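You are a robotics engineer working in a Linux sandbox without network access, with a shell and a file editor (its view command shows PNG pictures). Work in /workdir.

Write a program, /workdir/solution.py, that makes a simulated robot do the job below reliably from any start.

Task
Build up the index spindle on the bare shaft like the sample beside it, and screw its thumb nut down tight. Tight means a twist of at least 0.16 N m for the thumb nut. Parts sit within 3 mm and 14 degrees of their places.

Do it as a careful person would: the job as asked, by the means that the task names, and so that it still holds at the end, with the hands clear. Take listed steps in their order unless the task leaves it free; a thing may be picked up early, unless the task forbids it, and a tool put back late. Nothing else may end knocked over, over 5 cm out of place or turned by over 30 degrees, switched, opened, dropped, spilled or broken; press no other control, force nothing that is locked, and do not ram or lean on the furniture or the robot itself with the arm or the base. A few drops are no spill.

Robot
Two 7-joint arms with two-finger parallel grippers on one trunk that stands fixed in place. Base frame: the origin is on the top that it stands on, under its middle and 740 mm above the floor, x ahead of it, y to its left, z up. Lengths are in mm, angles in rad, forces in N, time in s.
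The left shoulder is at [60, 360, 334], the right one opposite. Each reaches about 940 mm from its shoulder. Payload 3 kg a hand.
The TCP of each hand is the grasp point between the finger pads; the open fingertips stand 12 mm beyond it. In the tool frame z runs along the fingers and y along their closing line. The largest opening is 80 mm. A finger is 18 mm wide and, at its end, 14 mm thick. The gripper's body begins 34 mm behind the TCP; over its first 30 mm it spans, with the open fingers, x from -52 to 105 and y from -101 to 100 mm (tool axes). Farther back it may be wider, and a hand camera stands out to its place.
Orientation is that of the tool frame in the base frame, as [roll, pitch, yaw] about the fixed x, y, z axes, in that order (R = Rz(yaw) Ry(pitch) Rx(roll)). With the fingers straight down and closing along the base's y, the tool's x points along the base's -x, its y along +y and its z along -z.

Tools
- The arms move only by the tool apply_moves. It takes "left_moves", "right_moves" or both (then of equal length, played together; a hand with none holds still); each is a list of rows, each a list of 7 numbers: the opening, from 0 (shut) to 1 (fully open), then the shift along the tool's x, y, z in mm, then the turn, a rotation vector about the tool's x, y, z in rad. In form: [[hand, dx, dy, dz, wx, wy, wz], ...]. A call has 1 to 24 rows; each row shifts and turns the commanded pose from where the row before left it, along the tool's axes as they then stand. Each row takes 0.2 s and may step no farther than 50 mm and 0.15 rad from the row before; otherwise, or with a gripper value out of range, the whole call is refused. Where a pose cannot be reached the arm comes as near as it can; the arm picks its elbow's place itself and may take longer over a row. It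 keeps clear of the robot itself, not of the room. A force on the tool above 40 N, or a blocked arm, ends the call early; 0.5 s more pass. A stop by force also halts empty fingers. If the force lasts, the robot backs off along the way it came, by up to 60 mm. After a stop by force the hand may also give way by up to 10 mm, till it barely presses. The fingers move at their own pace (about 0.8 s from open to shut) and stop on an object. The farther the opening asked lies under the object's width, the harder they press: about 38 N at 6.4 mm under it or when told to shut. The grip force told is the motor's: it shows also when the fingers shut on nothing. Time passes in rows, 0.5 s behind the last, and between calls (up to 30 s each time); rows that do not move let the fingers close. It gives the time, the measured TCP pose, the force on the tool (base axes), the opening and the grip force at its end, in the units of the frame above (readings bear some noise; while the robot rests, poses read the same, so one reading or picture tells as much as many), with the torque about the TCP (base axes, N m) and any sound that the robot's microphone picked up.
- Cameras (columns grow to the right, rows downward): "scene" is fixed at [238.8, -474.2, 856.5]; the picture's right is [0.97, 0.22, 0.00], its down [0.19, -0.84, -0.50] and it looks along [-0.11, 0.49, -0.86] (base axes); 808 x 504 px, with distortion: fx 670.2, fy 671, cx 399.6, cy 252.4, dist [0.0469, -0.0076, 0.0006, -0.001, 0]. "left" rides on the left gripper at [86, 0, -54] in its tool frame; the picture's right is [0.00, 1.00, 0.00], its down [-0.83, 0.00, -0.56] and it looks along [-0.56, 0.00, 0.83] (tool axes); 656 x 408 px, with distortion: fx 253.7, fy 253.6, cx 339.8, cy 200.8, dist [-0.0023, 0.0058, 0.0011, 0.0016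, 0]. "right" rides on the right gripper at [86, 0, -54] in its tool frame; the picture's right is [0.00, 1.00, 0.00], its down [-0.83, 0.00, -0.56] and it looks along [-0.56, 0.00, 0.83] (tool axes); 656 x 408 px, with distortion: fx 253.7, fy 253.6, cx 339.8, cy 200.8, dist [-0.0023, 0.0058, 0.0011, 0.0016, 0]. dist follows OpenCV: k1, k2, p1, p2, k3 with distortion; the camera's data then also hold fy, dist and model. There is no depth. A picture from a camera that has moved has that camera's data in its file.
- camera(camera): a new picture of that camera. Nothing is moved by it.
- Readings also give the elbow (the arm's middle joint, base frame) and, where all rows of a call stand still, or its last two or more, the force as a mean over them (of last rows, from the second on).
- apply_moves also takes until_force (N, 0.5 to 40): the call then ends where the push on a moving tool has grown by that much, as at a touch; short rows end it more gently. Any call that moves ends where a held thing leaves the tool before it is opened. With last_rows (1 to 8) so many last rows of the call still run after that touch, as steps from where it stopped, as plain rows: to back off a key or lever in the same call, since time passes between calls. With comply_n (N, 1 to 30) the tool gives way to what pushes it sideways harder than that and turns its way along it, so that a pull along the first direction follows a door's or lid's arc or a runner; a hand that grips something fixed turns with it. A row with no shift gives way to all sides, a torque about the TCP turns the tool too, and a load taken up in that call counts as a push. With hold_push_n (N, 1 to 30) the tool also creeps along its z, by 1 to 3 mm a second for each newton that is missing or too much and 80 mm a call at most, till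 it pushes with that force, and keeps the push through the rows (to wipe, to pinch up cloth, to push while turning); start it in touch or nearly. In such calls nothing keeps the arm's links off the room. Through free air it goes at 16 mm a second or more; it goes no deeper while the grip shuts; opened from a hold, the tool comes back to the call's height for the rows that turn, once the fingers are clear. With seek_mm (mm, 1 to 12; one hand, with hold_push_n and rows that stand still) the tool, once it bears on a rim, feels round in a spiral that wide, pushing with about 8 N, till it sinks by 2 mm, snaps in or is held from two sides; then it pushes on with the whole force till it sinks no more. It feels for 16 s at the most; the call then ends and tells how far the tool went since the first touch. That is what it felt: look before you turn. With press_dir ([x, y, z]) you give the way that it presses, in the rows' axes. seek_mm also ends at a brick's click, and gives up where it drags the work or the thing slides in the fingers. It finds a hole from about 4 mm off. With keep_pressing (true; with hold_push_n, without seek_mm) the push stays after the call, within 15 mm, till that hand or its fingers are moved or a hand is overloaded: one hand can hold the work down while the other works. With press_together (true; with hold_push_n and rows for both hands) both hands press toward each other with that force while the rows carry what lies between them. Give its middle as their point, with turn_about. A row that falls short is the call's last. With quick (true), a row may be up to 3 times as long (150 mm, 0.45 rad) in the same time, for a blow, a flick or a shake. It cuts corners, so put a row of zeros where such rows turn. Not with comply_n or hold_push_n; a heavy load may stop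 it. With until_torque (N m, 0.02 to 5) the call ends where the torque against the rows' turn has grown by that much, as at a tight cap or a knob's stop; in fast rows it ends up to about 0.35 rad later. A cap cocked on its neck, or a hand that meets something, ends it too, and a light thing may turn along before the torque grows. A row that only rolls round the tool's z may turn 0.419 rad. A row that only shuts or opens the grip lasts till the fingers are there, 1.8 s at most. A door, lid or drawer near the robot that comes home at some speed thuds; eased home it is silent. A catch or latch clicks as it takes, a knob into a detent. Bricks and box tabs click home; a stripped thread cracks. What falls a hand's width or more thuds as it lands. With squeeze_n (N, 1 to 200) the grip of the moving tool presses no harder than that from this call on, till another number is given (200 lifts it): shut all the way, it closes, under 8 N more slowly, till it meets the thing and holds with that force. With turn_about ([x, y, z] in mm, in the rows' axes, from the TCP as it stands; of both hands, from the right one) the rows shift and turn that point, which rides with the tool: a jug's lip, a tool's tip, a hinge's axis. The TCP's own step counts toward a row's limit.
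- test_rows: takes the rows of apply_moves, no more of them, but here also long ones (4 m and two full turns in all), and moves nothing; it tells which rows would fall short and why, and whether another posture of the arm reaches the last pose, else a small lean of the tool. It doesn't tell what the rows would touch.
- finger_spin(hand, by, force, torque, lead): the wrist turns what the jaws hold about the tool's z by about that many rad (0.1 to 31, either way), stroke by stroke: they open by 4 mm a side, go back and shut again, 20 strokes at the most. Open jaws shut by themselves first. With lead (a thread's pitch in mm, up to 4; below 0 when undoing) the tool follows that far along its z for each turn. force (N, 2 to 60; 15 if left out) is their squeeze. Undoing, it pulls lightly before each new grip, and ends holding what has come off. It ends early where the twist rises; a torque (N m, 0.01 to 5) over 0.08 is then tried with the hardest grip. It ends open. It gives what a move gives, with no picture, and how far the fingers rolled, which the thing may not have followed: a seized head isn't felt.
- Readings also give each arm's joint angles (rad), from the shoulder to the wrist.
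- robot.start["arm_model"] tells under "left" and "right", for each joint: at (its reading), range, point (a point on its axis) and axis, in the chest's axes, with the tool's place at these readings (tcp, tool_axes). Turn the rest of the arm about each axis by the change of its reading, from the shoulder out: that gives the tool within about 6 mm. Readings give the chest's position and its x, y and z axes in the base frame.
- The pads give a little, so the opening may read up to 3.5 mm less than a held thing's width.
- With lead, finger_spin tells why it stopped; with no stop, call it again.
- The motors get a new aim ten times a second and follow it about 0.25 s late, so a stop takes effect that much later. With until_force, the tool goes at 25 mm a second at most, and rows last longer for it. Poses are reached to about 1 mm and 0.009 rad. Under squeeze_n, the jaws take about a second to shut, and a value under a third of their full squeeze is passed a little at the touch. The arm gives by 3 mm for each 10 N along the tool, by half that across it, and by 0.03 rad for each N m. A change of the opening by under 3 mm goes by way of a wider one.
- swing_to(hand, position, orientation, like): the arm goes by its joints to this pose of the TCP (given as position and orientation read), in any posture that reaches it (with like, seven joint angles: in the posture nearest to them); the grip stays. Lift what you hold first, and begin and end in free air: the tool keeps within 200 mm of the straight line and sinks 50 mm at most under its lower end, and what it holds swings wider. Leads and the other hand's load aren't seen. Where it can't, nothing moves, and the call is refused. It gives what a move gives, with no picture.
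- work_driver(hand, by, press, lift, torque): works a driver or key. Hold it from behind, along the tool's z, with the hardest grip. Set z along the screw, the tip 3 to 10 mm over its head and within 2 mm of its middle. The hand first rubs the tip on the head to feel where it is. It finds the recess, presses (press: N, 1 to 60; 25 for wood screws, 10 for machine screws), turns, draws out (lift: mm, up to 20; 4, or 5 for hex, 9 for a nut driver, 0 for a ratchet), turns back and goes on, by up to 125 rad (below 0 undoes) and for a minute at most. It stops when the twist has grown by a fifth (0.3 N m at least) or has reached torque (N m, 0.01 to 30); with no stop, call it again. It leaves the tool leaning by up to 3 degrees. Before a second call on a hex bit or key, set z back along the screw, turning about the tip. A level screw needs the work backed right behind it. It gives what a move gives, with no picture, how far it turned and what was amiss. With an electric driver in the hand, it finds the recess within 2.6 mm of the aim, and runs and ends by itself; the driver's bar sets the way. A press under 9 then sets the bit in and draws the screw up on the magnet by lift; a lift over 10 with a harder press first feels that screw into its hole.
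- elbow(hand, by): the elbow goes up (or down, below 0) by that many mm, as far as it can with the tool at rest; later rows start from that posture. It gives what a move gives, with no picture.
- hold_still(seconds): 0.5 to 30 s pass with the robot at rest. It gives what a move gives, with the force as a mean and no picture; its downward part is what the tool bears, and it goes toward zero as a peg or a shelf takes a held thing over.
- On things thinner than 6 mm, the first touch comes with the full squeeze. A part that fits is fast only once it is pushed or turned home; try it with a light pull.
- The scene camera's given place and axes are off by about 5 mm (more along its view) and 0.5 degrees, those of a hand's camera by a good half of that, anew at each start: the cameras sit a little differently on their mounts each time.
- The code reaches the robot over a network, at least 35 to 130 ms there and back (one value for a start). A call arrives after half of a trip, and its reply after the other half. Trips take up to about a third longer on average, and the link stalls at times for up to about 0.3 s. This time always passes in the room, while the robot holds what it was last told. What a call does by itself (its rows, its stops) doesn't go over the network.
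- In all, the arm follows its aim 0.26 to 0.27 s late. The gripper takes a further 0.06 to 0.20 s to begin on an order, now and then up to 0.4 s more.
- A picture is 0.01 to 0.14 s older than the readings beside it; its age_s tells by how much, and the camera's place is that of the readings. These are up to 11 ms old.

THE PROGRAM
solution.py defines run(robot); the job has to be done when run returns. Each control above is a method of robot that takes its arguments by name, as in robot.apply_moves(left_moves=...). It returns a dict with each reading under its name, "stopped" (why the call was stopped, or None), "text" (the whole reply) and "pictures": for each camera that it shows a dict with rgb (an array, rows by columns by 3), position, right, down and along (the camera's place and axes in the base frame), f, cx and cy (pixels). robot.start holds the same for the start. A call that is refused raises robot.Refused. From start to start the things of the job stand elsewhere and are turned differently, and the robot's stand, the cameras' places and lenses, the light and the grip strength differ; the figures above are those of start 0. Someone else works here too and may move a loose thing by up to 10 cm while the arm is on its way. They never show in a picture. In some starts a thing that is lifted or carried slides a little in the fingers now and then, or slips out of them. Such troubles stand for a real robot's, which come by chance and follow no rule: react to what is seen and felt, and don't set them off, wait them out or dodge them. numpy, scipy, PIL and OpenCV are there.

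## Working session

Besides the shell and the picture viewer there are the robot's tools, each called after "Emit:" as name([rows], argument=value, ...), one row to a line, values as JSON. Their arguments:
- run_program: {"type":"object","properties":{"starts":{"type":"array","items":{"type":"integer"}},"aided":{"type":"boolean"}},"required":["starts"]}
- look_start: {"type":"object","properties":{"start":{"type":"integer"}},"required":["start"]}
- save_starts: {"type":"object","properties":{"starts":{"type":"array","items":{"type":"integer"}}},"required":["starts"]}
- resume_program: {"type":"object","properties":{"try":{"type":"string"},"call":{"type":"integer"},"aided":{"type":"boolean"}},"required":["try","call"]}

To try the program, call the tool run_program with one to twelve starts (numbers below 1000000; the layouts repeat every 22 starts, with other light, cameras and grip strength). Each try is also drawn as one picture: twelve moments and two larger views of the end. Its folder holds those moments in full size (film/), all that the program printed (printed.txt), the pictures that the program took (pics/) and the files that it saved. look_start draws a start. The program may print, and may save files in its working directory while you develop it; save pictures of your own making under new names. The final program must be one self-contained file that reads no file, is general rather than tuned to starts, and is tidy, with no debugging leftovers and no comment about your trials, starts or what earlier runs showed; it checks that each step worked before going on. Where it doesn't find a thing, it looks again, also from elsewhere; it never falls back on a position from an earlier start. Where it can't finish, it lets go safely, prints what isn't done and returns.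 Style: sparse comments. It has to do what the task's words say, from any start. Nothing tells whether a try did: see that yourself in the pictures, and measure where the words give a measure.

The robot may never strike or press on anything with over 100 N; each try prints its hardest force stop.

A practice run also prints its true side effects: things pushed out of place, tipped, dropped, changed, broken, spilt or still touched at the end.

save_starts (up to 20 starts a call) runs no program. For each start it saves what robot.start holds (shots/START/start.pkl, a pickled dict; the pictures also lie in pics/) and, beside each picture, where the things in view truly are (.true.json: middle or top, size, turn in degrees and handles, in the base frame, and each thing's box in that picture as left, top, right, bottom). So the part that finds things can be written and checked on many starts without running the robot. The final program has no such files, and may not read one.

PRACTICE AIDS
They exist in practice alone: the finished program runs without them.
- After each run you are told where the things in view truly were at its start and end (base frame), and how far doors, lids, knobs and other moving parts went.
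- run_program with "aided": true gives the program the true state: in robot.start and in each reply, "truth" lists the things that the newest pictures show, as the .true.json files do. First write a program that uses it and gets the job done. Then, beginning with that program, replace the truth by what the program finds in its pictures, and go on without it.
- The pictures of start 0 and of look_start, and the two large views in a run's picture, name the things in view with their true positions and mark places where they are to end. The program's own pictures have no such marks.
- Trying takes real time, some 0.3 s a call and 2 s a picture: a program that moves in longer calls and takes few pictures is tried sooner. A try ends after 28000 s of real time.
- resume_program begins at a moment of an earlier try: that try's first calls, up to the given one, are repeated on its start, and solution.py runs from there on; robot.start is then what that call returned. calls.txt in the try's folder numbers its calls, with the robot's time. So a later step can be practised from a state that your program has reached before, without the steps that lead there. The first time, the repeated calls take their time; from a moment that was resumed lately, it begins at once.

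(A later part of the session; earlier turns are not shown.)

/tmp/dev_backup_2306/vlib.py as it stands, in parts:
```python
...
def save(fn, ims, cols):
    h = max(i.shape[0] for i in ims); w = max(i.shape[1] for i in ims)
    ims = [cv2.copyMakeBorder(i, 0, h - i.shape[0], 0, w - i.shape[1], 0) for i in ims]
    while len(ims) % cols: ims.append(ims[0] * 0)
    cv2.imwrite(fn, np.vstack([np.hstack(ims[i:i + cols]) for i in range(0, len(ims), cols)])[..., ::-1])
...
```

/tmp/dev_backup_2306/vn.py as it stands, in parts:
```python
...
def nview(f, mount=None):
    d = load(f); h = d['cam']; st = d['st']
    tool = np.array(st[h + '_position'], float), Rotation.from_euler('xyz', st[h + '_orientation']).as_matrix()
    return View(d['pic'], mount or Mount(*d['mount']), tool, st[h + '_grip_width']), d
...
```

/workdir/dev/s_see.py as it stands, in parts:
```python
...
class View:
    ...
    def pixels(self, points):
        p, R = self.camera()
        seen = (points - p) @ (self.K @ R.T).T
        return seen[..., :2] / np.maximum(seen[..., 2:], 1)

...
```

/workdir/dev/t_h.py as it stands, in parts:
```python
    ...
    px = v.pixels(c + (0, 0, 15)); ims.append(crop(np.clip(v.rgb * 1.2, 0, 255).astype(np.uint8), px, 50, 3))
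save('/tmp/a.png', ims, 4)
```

```bash
cd /workdir/dev && cat d_log.py e13.py t_plan.py t_tip.py t_h2.py vn.py ed.py; ls ../runs
```

```text
# ================= dev logging (not in the final program)
import pickle, time, traceback, sys
np.set_printoptions(suppress=True, precision=1, linewidth=200)
DEV = dict(T={}, n=0, job=None, tag='', seen=set(), trace=[])
def log(*a): print('%.0f' % DEV['job'].arms.readings['time_s'], *a)
def note(*a): DEV['trace'].append(' '.join(map(str, ('%.1f' % DEV['job'].arms.readings['time_s'],) + a))); open('trace.txt', 'a').write(DEV['trace'][-1] + '\n')
def truth(part):
    t = DEV['T'].get(part.name.split()[-1])
    if not t: return None
    c = np.array(t['centre'], float); a = np.radians(t['yaw'] - 90)
    if t['tilt'] < 8:
        if part.name == 'flag': c[:2] += 8 * np.array([np.cos(a), np.sin(a)])
        c[2] -= round(part.shape.height) / 2
    return c, a, t['tilt']
def versus(part, pose):
    t = truth(part)
    if pose is None: return 'None' + ('' if t is None else ' true %s t%d' % (t[0], t[2]))
    s = '%s t%.0f y%.0f' % (pose[0], np.degrees(np.arccos(np.clip(pose[1][2, 2], -1, 1))), np.degrees(np.arctan2(pose[1][1, 0], pose[1][0, 0])))
    return s if t is None else s + ' err %s y%.0f T%d' % (pose[0] - t[0], part.shape.keyed * np.degrees(wrap(np.arctan2(pose[1][1, 0], pose[1][0, 0]) - t[1])), t[2])
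def patch(cls, name):
    def deco(f):
        old = getattr(cls, name); setattr(cls, name, lambda self, *a, **k: f(lambda: old(self, *a, **k), self, *a, **k))
    return deco
class Spy:
    def __init__(self, robot): self.r, self.start, self.Refused = robot, robot.start, robot.Refused
    def __getattr__(self, name):
        def f(**k):
            try: o = getattr(self.r, name)(**k)
            except self.r.Refused as e: note('REFUSED', name, str(e)[:300]); raise
            for t in o.get('truth', []): DEV['T'][t['name'].split()[-1]] = t
            if name == 'camera': DEV['pic'] = o['pictures'][k['camera']]; DEV['seen'] = {t['name'].split()[-1] for t in o.get('truth', [])}
            if name == 'test_rows' and 'fall short' in o['text']: note('TEST', o['text'][-400:])
            if o.get('stopped') or o.get('sound'): note(name, 'stopped:', o.get('stopped'), 'sound:', o.get('sound'))
            return o
        return f
@patch(Eyes, 'look')
def _(go, self, hand):
    v = go(); p = dict(DEV['pic']); p['rgb'] = cv2.imencode('.png', p['rgb'])[1]; b = self.bench
    f = sys._getframe(); names = []
    while f: names.append(f.f_code.co_name); f = f.f_back
    tag = next(n for n in names[1:] if n in ('calibrate', 'survey', 'find', 'approach', 'take', 'set_down', 'inspect', 'deliver', 'tighten', 'experiment'))
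    pickle.dump(dict(pic=p, cam=hand, T=dict(DEV['T']), seen=DEV['seen'], mount=(v.mount.position, v.mount.axes, v.mount.error), spindle=b.spindle, sample=b.sample, wall=b.wall, part=DEV['tag'],
                     parts={q.name: (q.pose, q.fitted) for q in b.parts}, st={k: x for k, x in self.arms.readings.items() if k not in ('pictures', 'arm_model')}), open('p%03d_%s_%s.pkl' % (DEV['n'], DEV['tag'], tag), 'wb'))
    note('look', DEV['n'], tag, hand, v.tool[0]); DEV['n'] += 1
    return v
@patch(Eyes, 'survey')
def _(go, self):
    go(); b = self.bench; log('survey', b.spindle[:2], '%.1f' % np.degrees(b.spindle[2]), b.sample[:2], b.wall, ''.join(p.name[0] for p in b.parts), 'missing', [p.name for p in b.parts if p.pose is None])
    for p in b.parts: note(' ', p.name, versus(p, p.pose))
@patch(Eyes, 'read_sample')
def _(go, self, views):
    r = go()
    if not r: log(' SAMPLE UNCLEAR', self.bench.sample, len(views))
    return r
@patch(Eyes, 'calibrate')
def _(go, self, hand, *a):
    r = go(); note('cal', hand, len(r), self.bench.spindle[:2].round(2).tolist(), self.mounts[hand].error * [1, 1, 1, 1e3, 1e3, 1e3]); return r
@patch(Eyes, 'recognise')
def _(go, self, part, view, spot, tipped):
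    r = go()
    if tipped: note('   rec', part.name, '%.2f' % r[0], versus(part, r[1]))
    return r
@patch(Eyes, 'notice')
def _(go, self, part, views, tipped=False):
    old = part.pose; r = go()
    if tipped: note('  notice', part.name, r, versus(part, part.pose))
    if r and old and np.linalg.norm(old[0] - part.pose[0]) > 10 and (tipped or DEV['tag']) and sys._getframe(2).f_code.co_name != 'set_down': log(' moved', part.name, old[0], versus(part, part.pose))
    return r
@patch(Eyes, 'notice_on_shaft')
def _(go, self, part, view):
    r = go(); note('  on shaft', part.name, r, versus(part, part.pose), '%.2f' % part.shape.clearness([view], part.pose) if r else '')
    if r and not self.bench.is_home(part): log(' HIGH', versus(part, part.pose))
    return r
@patch(Eyes, 'check_spindle')
def _(go, self, view):
    r = go(); b = self.bench.spindle; note('  spindle', r, len(screw_pixels(view, b, 3)), b[:2].round(2).tolist(), '%.1f' % np.degrees(b[2]), DEV['T'].get('base', {}).get('centre'), DEV['T'].get('base', {}).get('yaw')); return r
@patch(Eyes, 'find')
def _(go, self, part, hand):
    n = DEV['n']
    try: go()
    finally: log(' FIND', part.name, DEV['n'] - n, 'views', versus(part, part.pose))
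@patch(Eyes, 'in_hand')
def _(go, self, part, view, held):
    r = go(); note('  in hand', versus(part, compose(view.tool, r)))
    if r[0] is not held[0]: log(' slid', r[0] - held[0], versus(part, compose(view.tool, r)))
    return r
@patch(Bench, 'plan')
def _(go, self, part, joints):
    t = time.process_time(); p = go()
    note('plan', part.name, versus(part, part.pose), p and '%s m%.0f p%.2f %s' % (p.hand, p.merit, np.arcsin(p.grasp.axes[2, 0]), 'direct' if p.direct else 'stage'), '%.0fs' % (time.process_time() - t))
    if p is None: log(' NO PLAN', versus(part, part.pose))
    return p
@patch(Part, 'rule_out')
def _(go, self, plan):
    f = sys._getframe(2); log(' RULED OUT', self.name, f.f_code.co_name, f.f_lineno, DEV['job'].arms.readings['stopped']); return go()
@patch(Arms, 'travel')
def _(go, self, hand, goal):
    r = go()
    if not r: log(' TRAVEL FAILED', hand, self.joints(hand).round(2).tolist(), goal.round(2).tolist())
    return r
@patch(Job, 'fit')
def _(go, self, part):
    DEV['tag'] = part.name.split()[-1]; go(); note('FITTED', part.name, versus(part, part.pose))
@patch(Job, 'take')
def _(go, self, part, plan):
    r = go(); a = self.arms; note(' take', r and versus(part, compose(a.pose(plan.hand), r)), 'w', a.read(plan.hand, 'grip_width')); return r
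@patch(Job, 'carry')
def _(go, self, hand, pose, step=20., **k):
    try: r = go()
    except Slipped: log(' SLIPPED at', self.arms.pose(hand)[0], self.arms.read(hand, 'grip_width')); raise
    if k or not r: note('   carry', r, k, self.arms.pose(hand)[0], 'short', self.arms.pose(hand)[0] - pose[0], 'F', self.arms.read(hand, 'ft_force'), self.arms.read(hand, 'torque').round(2).tolist())
    DEV['tries'] = DEV.get('tries', 0) + (step == 1.2)
    return r
@patch(Job, 'thread')
def _(go, self, part, hand, held):
    DEV['tries'] = 0; r = go()
    if DEV['tries'] > 1 or not r: log(' thread', part.name, r, 'tries', DEV['tries'])
    return r
@patch(Job, 'start_nut')
def _(go, self, part, hand, held):
    DEV['tries'] = 0; DEV['seeks'] = 0; r = go()
    if DEV['seeks'] or not r: log(' start nut', r, 'tries', DEV['tries'], 'seeks', DEV['seeks'])
    return r
@patch(Job, 'pull_tight')
def _(go, self, hand, nut):
    DEV['tw'] = []; r = go(); log(' twists', r, DEV['tw'][2:], 'grip', self.arms.read(hand, 'finger_force')); return r
@patch(Job, 'set_down')
def _(go, self, part, plan, held, down):
    was = part.upright; go(); (note if was and part.pose and part.upright else log)(' set down', part.name, versus(part, part.pose))
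@patch(Arms, 'call')
def _(go, self, control, **k):
    o = go()
    DEV['seeks'] = DEV.get('seeks', 0) + ('seek_mm' in k); DEV.setdefault('tw', []).append(round(float(self.read(self.hand, 'torque')[2]), 2))
    if control == 'finger_spin': note(' spin', self.pose(k['hand'])[0], o.get('fingers rolled'), o.get('strokes'), self.joints(k['hand']).round(2).tolist(), self.read(k['hand'], 'torque').round(3).tolist(), o['text'].split('chest axes')[-1][70:400].replace('\n', ' | '))
    return o
@patch(Arms, 'roll')
def _(go, self, hand, angle, step, sink=0., **k):
    r = go()
    if angle > 1 or not r: note('  roll', r, self.pose(hand)[0], 'yaw %.2f' % yaw_of(self.pose(hand)[1]), self.joints(hand).round(2).tolist(), self.read(hand, 'ft_force'), self.read(hand, 'torque').round(2).tolist(), self.read(hand, 'grip_width'), self.read(hand, 'finger_force'))
    DEV['strokes'] = DEV.get('strokes', 0) + (angle > 1); return r
@patch(Job, 'spin')
def _(go, self, hand, nut):
    DEV['strokes'] = 0; r = go(); log(' spin', hand, r, DEV['strokes'], 'strokes', self.arms.read(hand, 'torque')[2].round(2)); return r
@patch(Eyes, 'find_spindle')
def _(go, self, hand):
    log(' FIND SPINDLE'); go(); log(' spindle at', self.bench.spindle)
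@patch(Job, 'tighten')
def _(go, self, nut):
    go(); log('TIGHT', versus(nut, nut.pose))
@patch(Job, '__init__')
def _(go, self, robot):
    go(); DEV['job'] = self
plain_run = run
def run(robot):
    try: plain_run(Spy(robot))
    except Exception: traceback.print_exc(file=sys.stdout)


# dev: tip every part before fitting it
import dataclasses
def sabotage(job, part, flip):
    global righting
    b = job.bench; keep = righting
    def wrong(part, held):
        fake = dataclasses.replace(part, pose=(part.pose[0], part.pose[1] @ rot(0, np.pi)), reversible=False)
        return keep(fake, (held[0], held[1] @ rot(0, np.pi)))
    righting = wrong
    b.plan = lambda part, joints: b.choose(part, joints, b.tipped_grasps(part, True), 6) or b.choose(part, joints, b.tipped_grasps(part, False), 6)
    try:
        for _ in range(4):
            if part.pose is None: job.eyes.find(part, job.arms.hand)
            if part.pose[1][2, 2] < (-0.5 if flip else 0.9): break
            p = job.approach(part); held = p and job.take(part, p)
            if held:
                try: job.deliver(part, p, held)
                except Slipped: job.let_go(p.hand, p.grasp.opening); part.pose = None
    except Stuck as e: log('sabotage stuck', e)
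    finally:
        righting = keep; del b.plan; part.failed, part.doubted, part.set_downs = (), False, 0
    log('SABOTAGED', part.name, 'flip' if flip else 'side', versus(part, part.pose))
@patch(Job, 'fit')
def _(go, self, part):
    DEV['tag'] = part.name.split()[-1]
    if not DEV.setdefault('sab', {}).get(part.name): DEV['sab'][part.name] = 1; sabotage(self, part, not part.reversible)
    go()
@patch(Bench, 'plan')
def _(go, self, part, joints):
    p = go()
    if p and not part.upright: log(' plan', part.name, p.hand, 'm%.0f w%.0f' % (p.merit, p.grasp.width), 'pitch %.2f -> %.2f left %.2f' % (p.grasp.pitch, *righting(part, p.grasp.held(part))), 'z', p.down[0])
    return p
import sys, time, json, pickle, glob
for f in ('s_kin', 's_see', 's_plan'): exec(open(f + '.py').read())
np.set_printoptions(suppress=True, precision=2, linewidth=200)
def layout(s):
    T = {}
    for f in glob.glob(f'../shots/{s}/**/*.true.json', recursive=True):
        j = json.load(open(f))
        for t in (j if isinstance(j, list) else j['things']): T[t['name'].split()[-1]] = t
    b = Bench(448.); by = T['base']['centre'][1] if 'base' in T else None
    if by is None or len(T) < 6: return None
    b.spindle = np.array([155, by, np.pi]); b.sample = np.array([255, by + 260, np.pi])
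    for p in b.parts:
        t = T[p.name.split()[-1]]; c = np.array(t['centre'], float); a = np.radians(t['yaw'] - 90); c[2] = 0
        if p.name == 'flag': c[:2] += 8 * np.array([np.cos(a), np.sin(a)])
        p.pose = c, rot(2, a)
    return b
def show(p, plan, t):
    return '%s %s %s m%.0f p%.2f%s %.0fs' % (p.name[:4], p.pose[0][:2].round(), plan.hand[0], plan.merit, np.arcsin(plan.grasp.axes[2, 0]), '' if plan.direct else ' ST', time.time() - t) if plan else '%s %s NONE' % (p.name, p.pose[0][:2])
if __name__ == '__main__':
  for s in map(int, sys.argv[1:]):
    b = layout(s) or layout(s + 22)
    if b is None: print(s, 'incomplete'); continue
    J = {h: PARK.copy() for h in HANDS}; out = []
    for p in b.parts:
        for k in range(3):
            t = time.time(); plan = b.plan(p, J); out.append(show(p, plan, t))
            if plan is None: break
            J = {h: PARK.copy() for h in HANDS}; J[plan.hand] = plan.joints
            if plan.direct: break
            p.pose = compose(plan.down, plan.grasp.held(p)); p.set_downs += 1
        p.pose = np.array([*b.spindle[:2], p.seat]), rot(2, np.pi)
    print(s, ' | '.join(out), flush=True)
from t_plan import *
def rest(p, R, xy):
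    c = p.shape.cloud @ R.T; return np.array([*xy, -c[:, 2].min()]), R
def tipped_pose(p, kind, xy, rng):
    spin = rng.uniform(0, 2 * np.pi)
    if kind == 'flip': R = rot(1, np.pi) @ rot(2, spin)
    elif p.name == 'disc': R = rot(1, np.pi / 2 + np.arctan2(15.5, 12.2)) @ rot(2, spin)
    elif p.name == 'flag': R = rot(1, np.pi / 2) @ rot(2, rng.choice([-1, 1]) * np.radians(55.6))
    else: R = rot(1, np.pi / 2) @ rot(2, spin)
    return rest(p, rot(2, rng.uniform(0, 2 * np.pi)) @ R, xy)
if __name__ == '__main__':
  rng = np.random.default_rng(int(sys.argv[1]))
  for n, kind in [(3, 'flip'), (3, 'side'), (1, 'flip'), (1, 'side'), (4, 'flip'), (4, 'side'), (0, 'side'), (2, 'side')] * int(sys.argv[2]):
    s = int(rng.integers(18)); b = layout(s) or layout(s + 22); p = b.parts[n]
    for q in b.parts[:n]: q.pose = q.seated(b.spindle)
    while True:
        xy = rng.uniform([90, -250], [400, 250]); p.pose = tipped_pose(p, kind, xy, rng)
        if min(to_post(p.cloud(), *t).min() for t in b.things(p) + FEET) > 3: break
    J = {h: PARK.copy() for h in HANDS}; out = []
    for k in range(5):
        t = time.time(); plan = b.plan(p, J)
        if plan is None: out.append('NONE'); break
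        g = plan.grasp; pitch, left = righting(p, g.held(p)); touch, need = rest_height(p, g.held(p), plan.down[1])
        out.append('%s m%.0f w%.0f yaw %.1f p%.2f>%.2f left %.2f bite %.1f room %.1f drop %.0f %.0fs' % (plan.hand[0], plan.merit, g.width, yaw_of(g.axes), g.pitch, np.arcsin(plan.down[1][2, 0]), left, g.bite(p), g.tip_height(p), plan.down[0][2] - touch, time.time() - t))
        if 0 < left < p.steady or p.upright: break
        at, R = compose(plan.down, g.held(p)); p.pose = rest(p, R, at[:2]) if left else rest(p, rot(2, np.arctan2(R[1, 2], R[0, 2])) @ rot(1, np.pi / 2) @ rot(2, .97), at[:2])
    print(s, p.name, kind, xy.round(), ' | '.join(out), flush=True)
from vn import *
for s, n in [tuple(map(int, a.split(':'))) for a in sys.argv[1:]]:
    v, d = nview('../runs/028_start%d/p%03d*' % (s, n)); b = nbench(d); part = next(p for p in b.parts if p.name.endswith(d['part'])); h = d['cam']; q = np.array(d['st'][h + '_joint angles'])
    before = part.pose; Eyes(None, b).notice(part, [v], True)
    R = v.tool[1]; g = Grasp(R, v.tool[0] + 50 * R[:, 2] - before[0] - before[1][:, 2] * part.shape.height / 2, d['st'][h + '_grip_width'] - 16)
    sp = b.space(h, g.opening, part); at, hover, up = g.way_out(part)
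    print(s, n, part.name, h, q, 'pitch %.2f' % g.pitch, 'moved', part.pose[0] - before[0], 'hand', [sp.hand_room(*x).round(1) for x in (at, hover, up)], rate(sp, [hover, at, hover, up], q[None], least=-50)[1:], [round(p.merit) for p in b.ways(part, h, g, False, -30, q[None])])
    j = q[None]
    for pose in trace([hover, at, hover, up]): j = follow(h, j, *pose); print('    ', j, sp.arm_room(j), limit_room(j))
# helpers for the new pickles (runs >= 019)
import sys, time
from vlib import *
for f_ in ('s_kin', 's_see', 's_plan', 's_arm', 's_eye'): exec(open(f_ + '.py').read())
def nview(f, mount=None):
    d = load(f); h = d['cam']; st = d['st']
    tool = np.array(st[h + '_position'], float), Rotation.from_euler('xyz', st[h + '_orientation']).as_matrix()
    return View(d['pic'], mount or Mount(*d['mount']), tool, st[h + '_grip_width']), d
def overlay(v, shape, pose, size=300, half=None, text=''):
    at, R = pose; px, _, vis = (x[0] for x in shape.outline(v, at[None], R[None])); vis = vis > 0; c = (px.max(0) + px.min(0)) / 2; h = half or .7 * np.ptp(px, axis=0).max(); k = size / 2 / h
    im = crop(np.clip(v.rgb * (.6 + .4 * v.free[..., None]) * 1.3, 0, 255).astype(np.uint8), c, h, k)[:size, :size].copy()
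    for p in px[vis]: cv2.circle(im, tuple(np.round((p - c + h) * k * 16).astype(int).tolist()), 14, (255, 0, 255), -1, cv2.LINE_AA, 4)
    cv2.putText(im, text, (3, 14), 0, .45, (255, 255, 0), 1)
    return im
PARTS = {p.name.split()[-1]: p for p in stack(spindle_parts())}
def nbench(d):
    b = Bench(d['wall']); b.spindle, b.sample = d['spindle'], d['sample']
    for p in b.parts: p.pose, p.fitted = d['parts'][p.name]
    return b
def sub(f, *pairs):
    s = open(f).read()
    for a, b in pairs:
        assert s.count(a) == 1, (f, a, s.count(a))
        s = s.replace(a, b)
    open(f, 'w').write(s)
def between(f, a, b, new):
    s = open(f).read(); i = s.index(a); j = s.index(b, i) if b else len(s); open(f, 'w').write(s[:i] + new + s[j:])
003_start13
004_start0
005_start2
005_start9
006_start0
007_start0
008_start0
009_start0
010_start2
011_start2
012_start2
013_start1
013_start2
014_start1
015_start1
016_start2
017_start2
018_start18
018_start20
018_start21
018_start3
018_start5
018_start6
019_start1
019_start2
020_start1
021_start1
022_start1
023_start2
024_start18
024_start20
024_start21
024_start3
024_start5
024_start6
025_start14
025_start15
025_start19
025_start20
025_start5
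025_start6
026_start14
027_start11
027_start12
027_start13
027_start9
028_start11
028_start12
028_start13
028_start16
```

```bash
cd /workdir/runs; grep -n -B3 -A1 "notice.*True.*\(332\.\|171\.\).* 4[12][0-9]\." 028_*/trace.txt | cut -c1-220 | head -30; echo; grep -n -B4 "notice pulley False" 028_*/trace.txt | cut -c1-200 | head -50
```

```text
028_start13/trace.txt-54-206.3    rec pulley 0.99 [291.8  30.5   0. ] t0 y-123 err [-0.2  0.5  0. ] y1 T0
028_start13/trace.txt-55-206.3    rec pulley 0.97 [382.9 427.6   5.2] t16 y-116 err [ 90.9 397.6   5.2] y8 T0
028_start13/trace.txt-56-206.3    rec pulley 1.00 [332.5 427.    5.2] t16 y-111 err [ 40.5 397.    5.2] y13 T0
028_start13/trace.txt:57:206.3   notice pulley True [332.5 427.    5.2] t16 y-111 err [ 40.5 397.    5.2] y13 T0
028_start13/trace.txt-58-247.8 look 20 approach right [332.5 414.   73.9]
--
028_start16/trace.txt-83-324.9    rec disc 0.84 [321.2  64.7   0. ] t0 y102 err [0.2 0.7 0. ] y-0 T0
028_start16/trace.txt-84-324.9    rec disc 0.98 [171.8 417.3   7.4] t16 y77 err [-149.2  353.3    7.4] y-25 T0
028_start16/trace.txt-85-324.9    rec disc 0.74 [290.6 419.    7.3] t15 y51 err [-30.4 355.    7.3] y-51 T0
028_start16/trace.txt:86:324.9   notice disc True [171.8 417.3   7.4] t16 y77 err [-149.2  353.3    7.4] y-25 T0
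028_start16/trace.txt-87-343.5 look 26 find left [290.6 -60.1 191.3]

028_start11/trace.txt-23-122.0    rec pulley 0.00 [141.6   1.3   5.2] t16 y-42 err [-23.4 248.3   5.2] y-164 T0
028_start11/trace.txt-24-122.0    rec pulley 0.26 [79.3 27.5  0. ] t0 y-162 err [-85.7 274.5   0. ] y76 T0
028_start11/trace.txt-25-122.0    rec pulley 0.25 [ 174.2 -242.9    3.8] t11 y-62 err [9.2 4.1 3.8] y176 T0
028_start11/trace.txt-26-122.0    rec pulley 0.30 [-66.8 -68.8   0. ] t0 y72 err [-231.8  178.2    0. ] y-50 T0
028_start11/trace.txt:27:122.0   notice pulley False [ 198.6 -199.7    0. ] t0 y119 err [33.6 47.3  0. ] y-3 T0
--
028_start13/trace.txt-23-120.2    rec pulley 0.00 [136.1   6.1   8.7] t27 y173 err [ 84.1 201.1   8.7] y-13 T0
028_start13/trace.txt-24-120.2    rec pulley 0.00 [  51.7 -195.3    4.6] t14 y-30 err [-0.3 -0.3  4.6] y144 T0
028_start13/trace.txt-25-120.2    rec pulley 0.32 [ 62.9 190.7   0. ] t0 y5 err [ 10.9 385.7   0. ] y179 T0
028_start13/trace.txt-26-120.2    rec pulley 0.00 [-34.4 166.8   4.4] t13 y-49 err [-86.4 361.8   4.4] y125 T0
028_start13/trace.txt:27:120.2   notice pulley False [  58.5 -101.7    0. ] t0 y174 err [ 6.5 93.3  0. ] y-12 T0
--
028_start13/trace.txt-33-146.8    rec pulley 0.49 [  34.8 -204.2    6.7] t20 y-133 err [-17.2  -9.2   6.7] y41 T0
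028_start13/trace.txt-34-146.8    rec pulley 0.00 [ 121.9 -307.7    7.1] t22 y90 err [  69.9 -112.7    7.1] y-96 T0
028_start13/trace.txt-35-146.8    rec pulley 0.24 [  74.3 -254.8    0. ] t0 y46 err [ 22.3 -59.8   0. ] y-140 T0
028_start13/trace.txt-36-146.8    rec pulley 0.57 [  -1.1 -254.1    4.6] t14 y92 err [-53.1 -59.1   4.6] y-94 T0
028_start13/trace.txt:37:146.8   notice pulley False [  51.7 -195.2    0. ] t0 y-171 err [-0.3 -0.2  0. ] y3 T0
--
028_start13/trace.txt-58-247.8 look 20 approach right [332.5 414.   73.9]
028_start13/trace.txt-59-247.8    rec pulley 0.24 [123.2 518.2   7.2] t22 y-95 err [-168.8  488.2    7.2] y29 T0
028_start13/trace.txt-60-247.8    rec pulley 0.51 [339.3 450.8  19.1] t88 y92 err [ 47.3 420.8  19.1] y-144 T0
028_start13/trace.txt-61-247.8    rec pulley 0.34 [302.9 452.9  19.1] t87 y-75 err [ 10.9 422.9  19.1] y49 T0
028_start13/trace.txt:62:247.8   notice pulley False [332.5 427.    5.2] t16 y-111 err [ 40.5 397.    5.2] y13 T0
028_start13/trace.txt-63-255.8 look 21 find right [325.5 401.9 191.2]
028_start13/trace.txt-64-255.8    rec pulley 0.51 [-51.  419.1  10.1] t32 y-86 err [-343.   389.1   10.1] y38 T0
028_start13/trace.txt-65-255.8    rec pulley 0.00 [112.3 420.5  16.2] t58 y88 err [-179.7  390.5   16.2] y-148 T0
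028_start13/trace.txt-66-255.8    rec pulley 0.50 [376.9 467.5  19.1] t84 y86 err [ 84.9 437.5  19.1] y-150 T0
028_start13/trace.txt:67:255.8   notice pulley False None true [292.  30.   0.] t0
--
028_start16/trace.txt-23-135.4    rec pulley 0.58 [ 152.1 -219.8    4.4] t13 y4 err [-27.9 -15.8   4.4] y-66 T0
028_start16/trace.txt-24-135.4    rec pulley 0.00 [  7.7 -71.8   0. ] t0 y-90 err [-172.3  132.2    0. ] y-160 T0
028_start16/trace.txt-25-135.4    rec pulley 0.00 [  90.4 -398.2   18.5] t75 y-126 err [ -89.6 -194.2   18.5] y164 T0
028_start16/trace.txt-26-135.4    rec pulley 0.40 [  98.3 -221.1    6.7] t21 y-22 err [-81.7 -17.1   6.7] y-92 T0
028_start16/trace.txt:27:135.4   notice pulley False [ 179.7 -204.2    0. ] t0 y73 err [-0.3 -0.2  0. ] y3 T0
```

```bash
cd /workdir/runs; grep -n "look" 028_start13/trace.txt | sed -n '9,22p' | cut -c1-120; grep -n "look" 028_start16/trace.txt | sed -n '9,27p' | cut -c1-120;  grep -n "look" 028_start11/trace.txt | sed -n '9,13p' | cut -c1-120
```

```text
9:41.4 look 8 calibrate right [152.1  -2.  260. ]
11:49.3 look 9 survey right [250.1 143.8 244.9]
17:97.5 look 10 calibrate left [155.    0.4 149.9]
18:104.1 look 11 calibrate left [155.2   0.1 259.5]
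19:107.0 look 12 calibrate left [155.1   0.2 150.1]
20:111.3 look 13 calibrate left [154.7  -0.1 259.9]
22:120.2 look 14 approach left [  90.2 -111.9   63.9]
28:129.1 look 15 find left [  97.1 -124.   190.9]
32:146.8 look 16 approach left [  75.7 -175.8   65.6]
38:156.8 look 17 find left [  89.5 -175.8  191.6]
44:179.5 look 18 approach left [  64.7 -178.9   68.4]
53:206.3 look 19 set_down left [308.1 -68.9  49.6]
58:247.8 look 20 approach right [332.5 414.   73.9]
63:255.8 look 21 find right [325.5 401.9 191.2]
9:45.8 look 8 calibrate right [152.1   1.5 260. ]
11:53.2 look 9 survey right [254.1 146.  245.1]
17:112.7 look 10 calibrate left [154.5   0.  150.2]
18:119.5 look 11 calibrate left [154.4  -0.1 259.9]
19:122.7 look 12 calibrate left [155.   -0.2 150.3]
20:127.0 look 13 calibrate left [155.4  -0.3 260.2]
22:135.4 look 14 approach left [ 205.8 -182.7   66.1]
28:142.3 look 15 find left [ 205.6 -168.6  191.3]
33:162.6 look 16 approach left [ 162.4 -176.7   64.8]
43:190.6 look 17 set_down left [273.  -42.8  47.2]
47:207.3 look 18 approach left [290.1  18.9  73.9]
54:232.5 look 19 set_down left [289.6 -41.2  50.3]
59:243.0 look 20 approach left [300.4  11.4  70.5]
63:252.6 look 21 take left [297.7  12.1  17.9]
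65:261.8 look 22 deliver left [155.3  -1.4 143.9]
70:276.9 look 23 inspect left [156.   -0.8 156.8]
74:298.1 look 24 approach left [ 317.8 -121.9   61.2]
82:324.9 look 25 set_down left [284.  -48.2  53.6]
87:343.5 look 26 find left [290.6 -60.1 191.3]
9:40.9 look 8 calibrate right [156.2  -0.1 260.4]
11:48.2 look 9 survey right [256.1 144.4 244.7]
17:99.7 look 10 calibrate left [154.4  -0.  149.6]
18:106.2 look 11 calibrate left [155.   -0.1 260.1]
19:109.1 look 12 calibrate left [154.4  -0.3 150.3]
```

```bash
cd /workdir/dev; cat > v18.py <<'E'
from vn import *
ims=[]
for s,n in [(13,19),(16,25),(13,14),(13,16),(16,14),(11,14)]:
    v,d=nview('../runs/028_start%d/p%03d*'%(s,n)); im=np.clip(v.rgb*(.6+.4*v.free[...,None]),0,255).astype(np.uint8).copy()
    t=d['T'][d['part']]; px=v.pixels(np.array(t['centre'],float)); cv2.circle(im,tuple(int(x) for x in px),40,(255,0,255),1); cv2.putText(im,'%d:%d %s'%(s,n,d['part']),(3,14),0,.5,(255,255,0),1); ims.append(im)
from PIL import Image
Image.fromarray(np.vstack([np.hstack(ims[k:k+2]) for k in (0,2,4)])).save('/tmp/a.png')
E
OMP_NUM_THREADS=1 python v18.py
```

```text
(no output)
```

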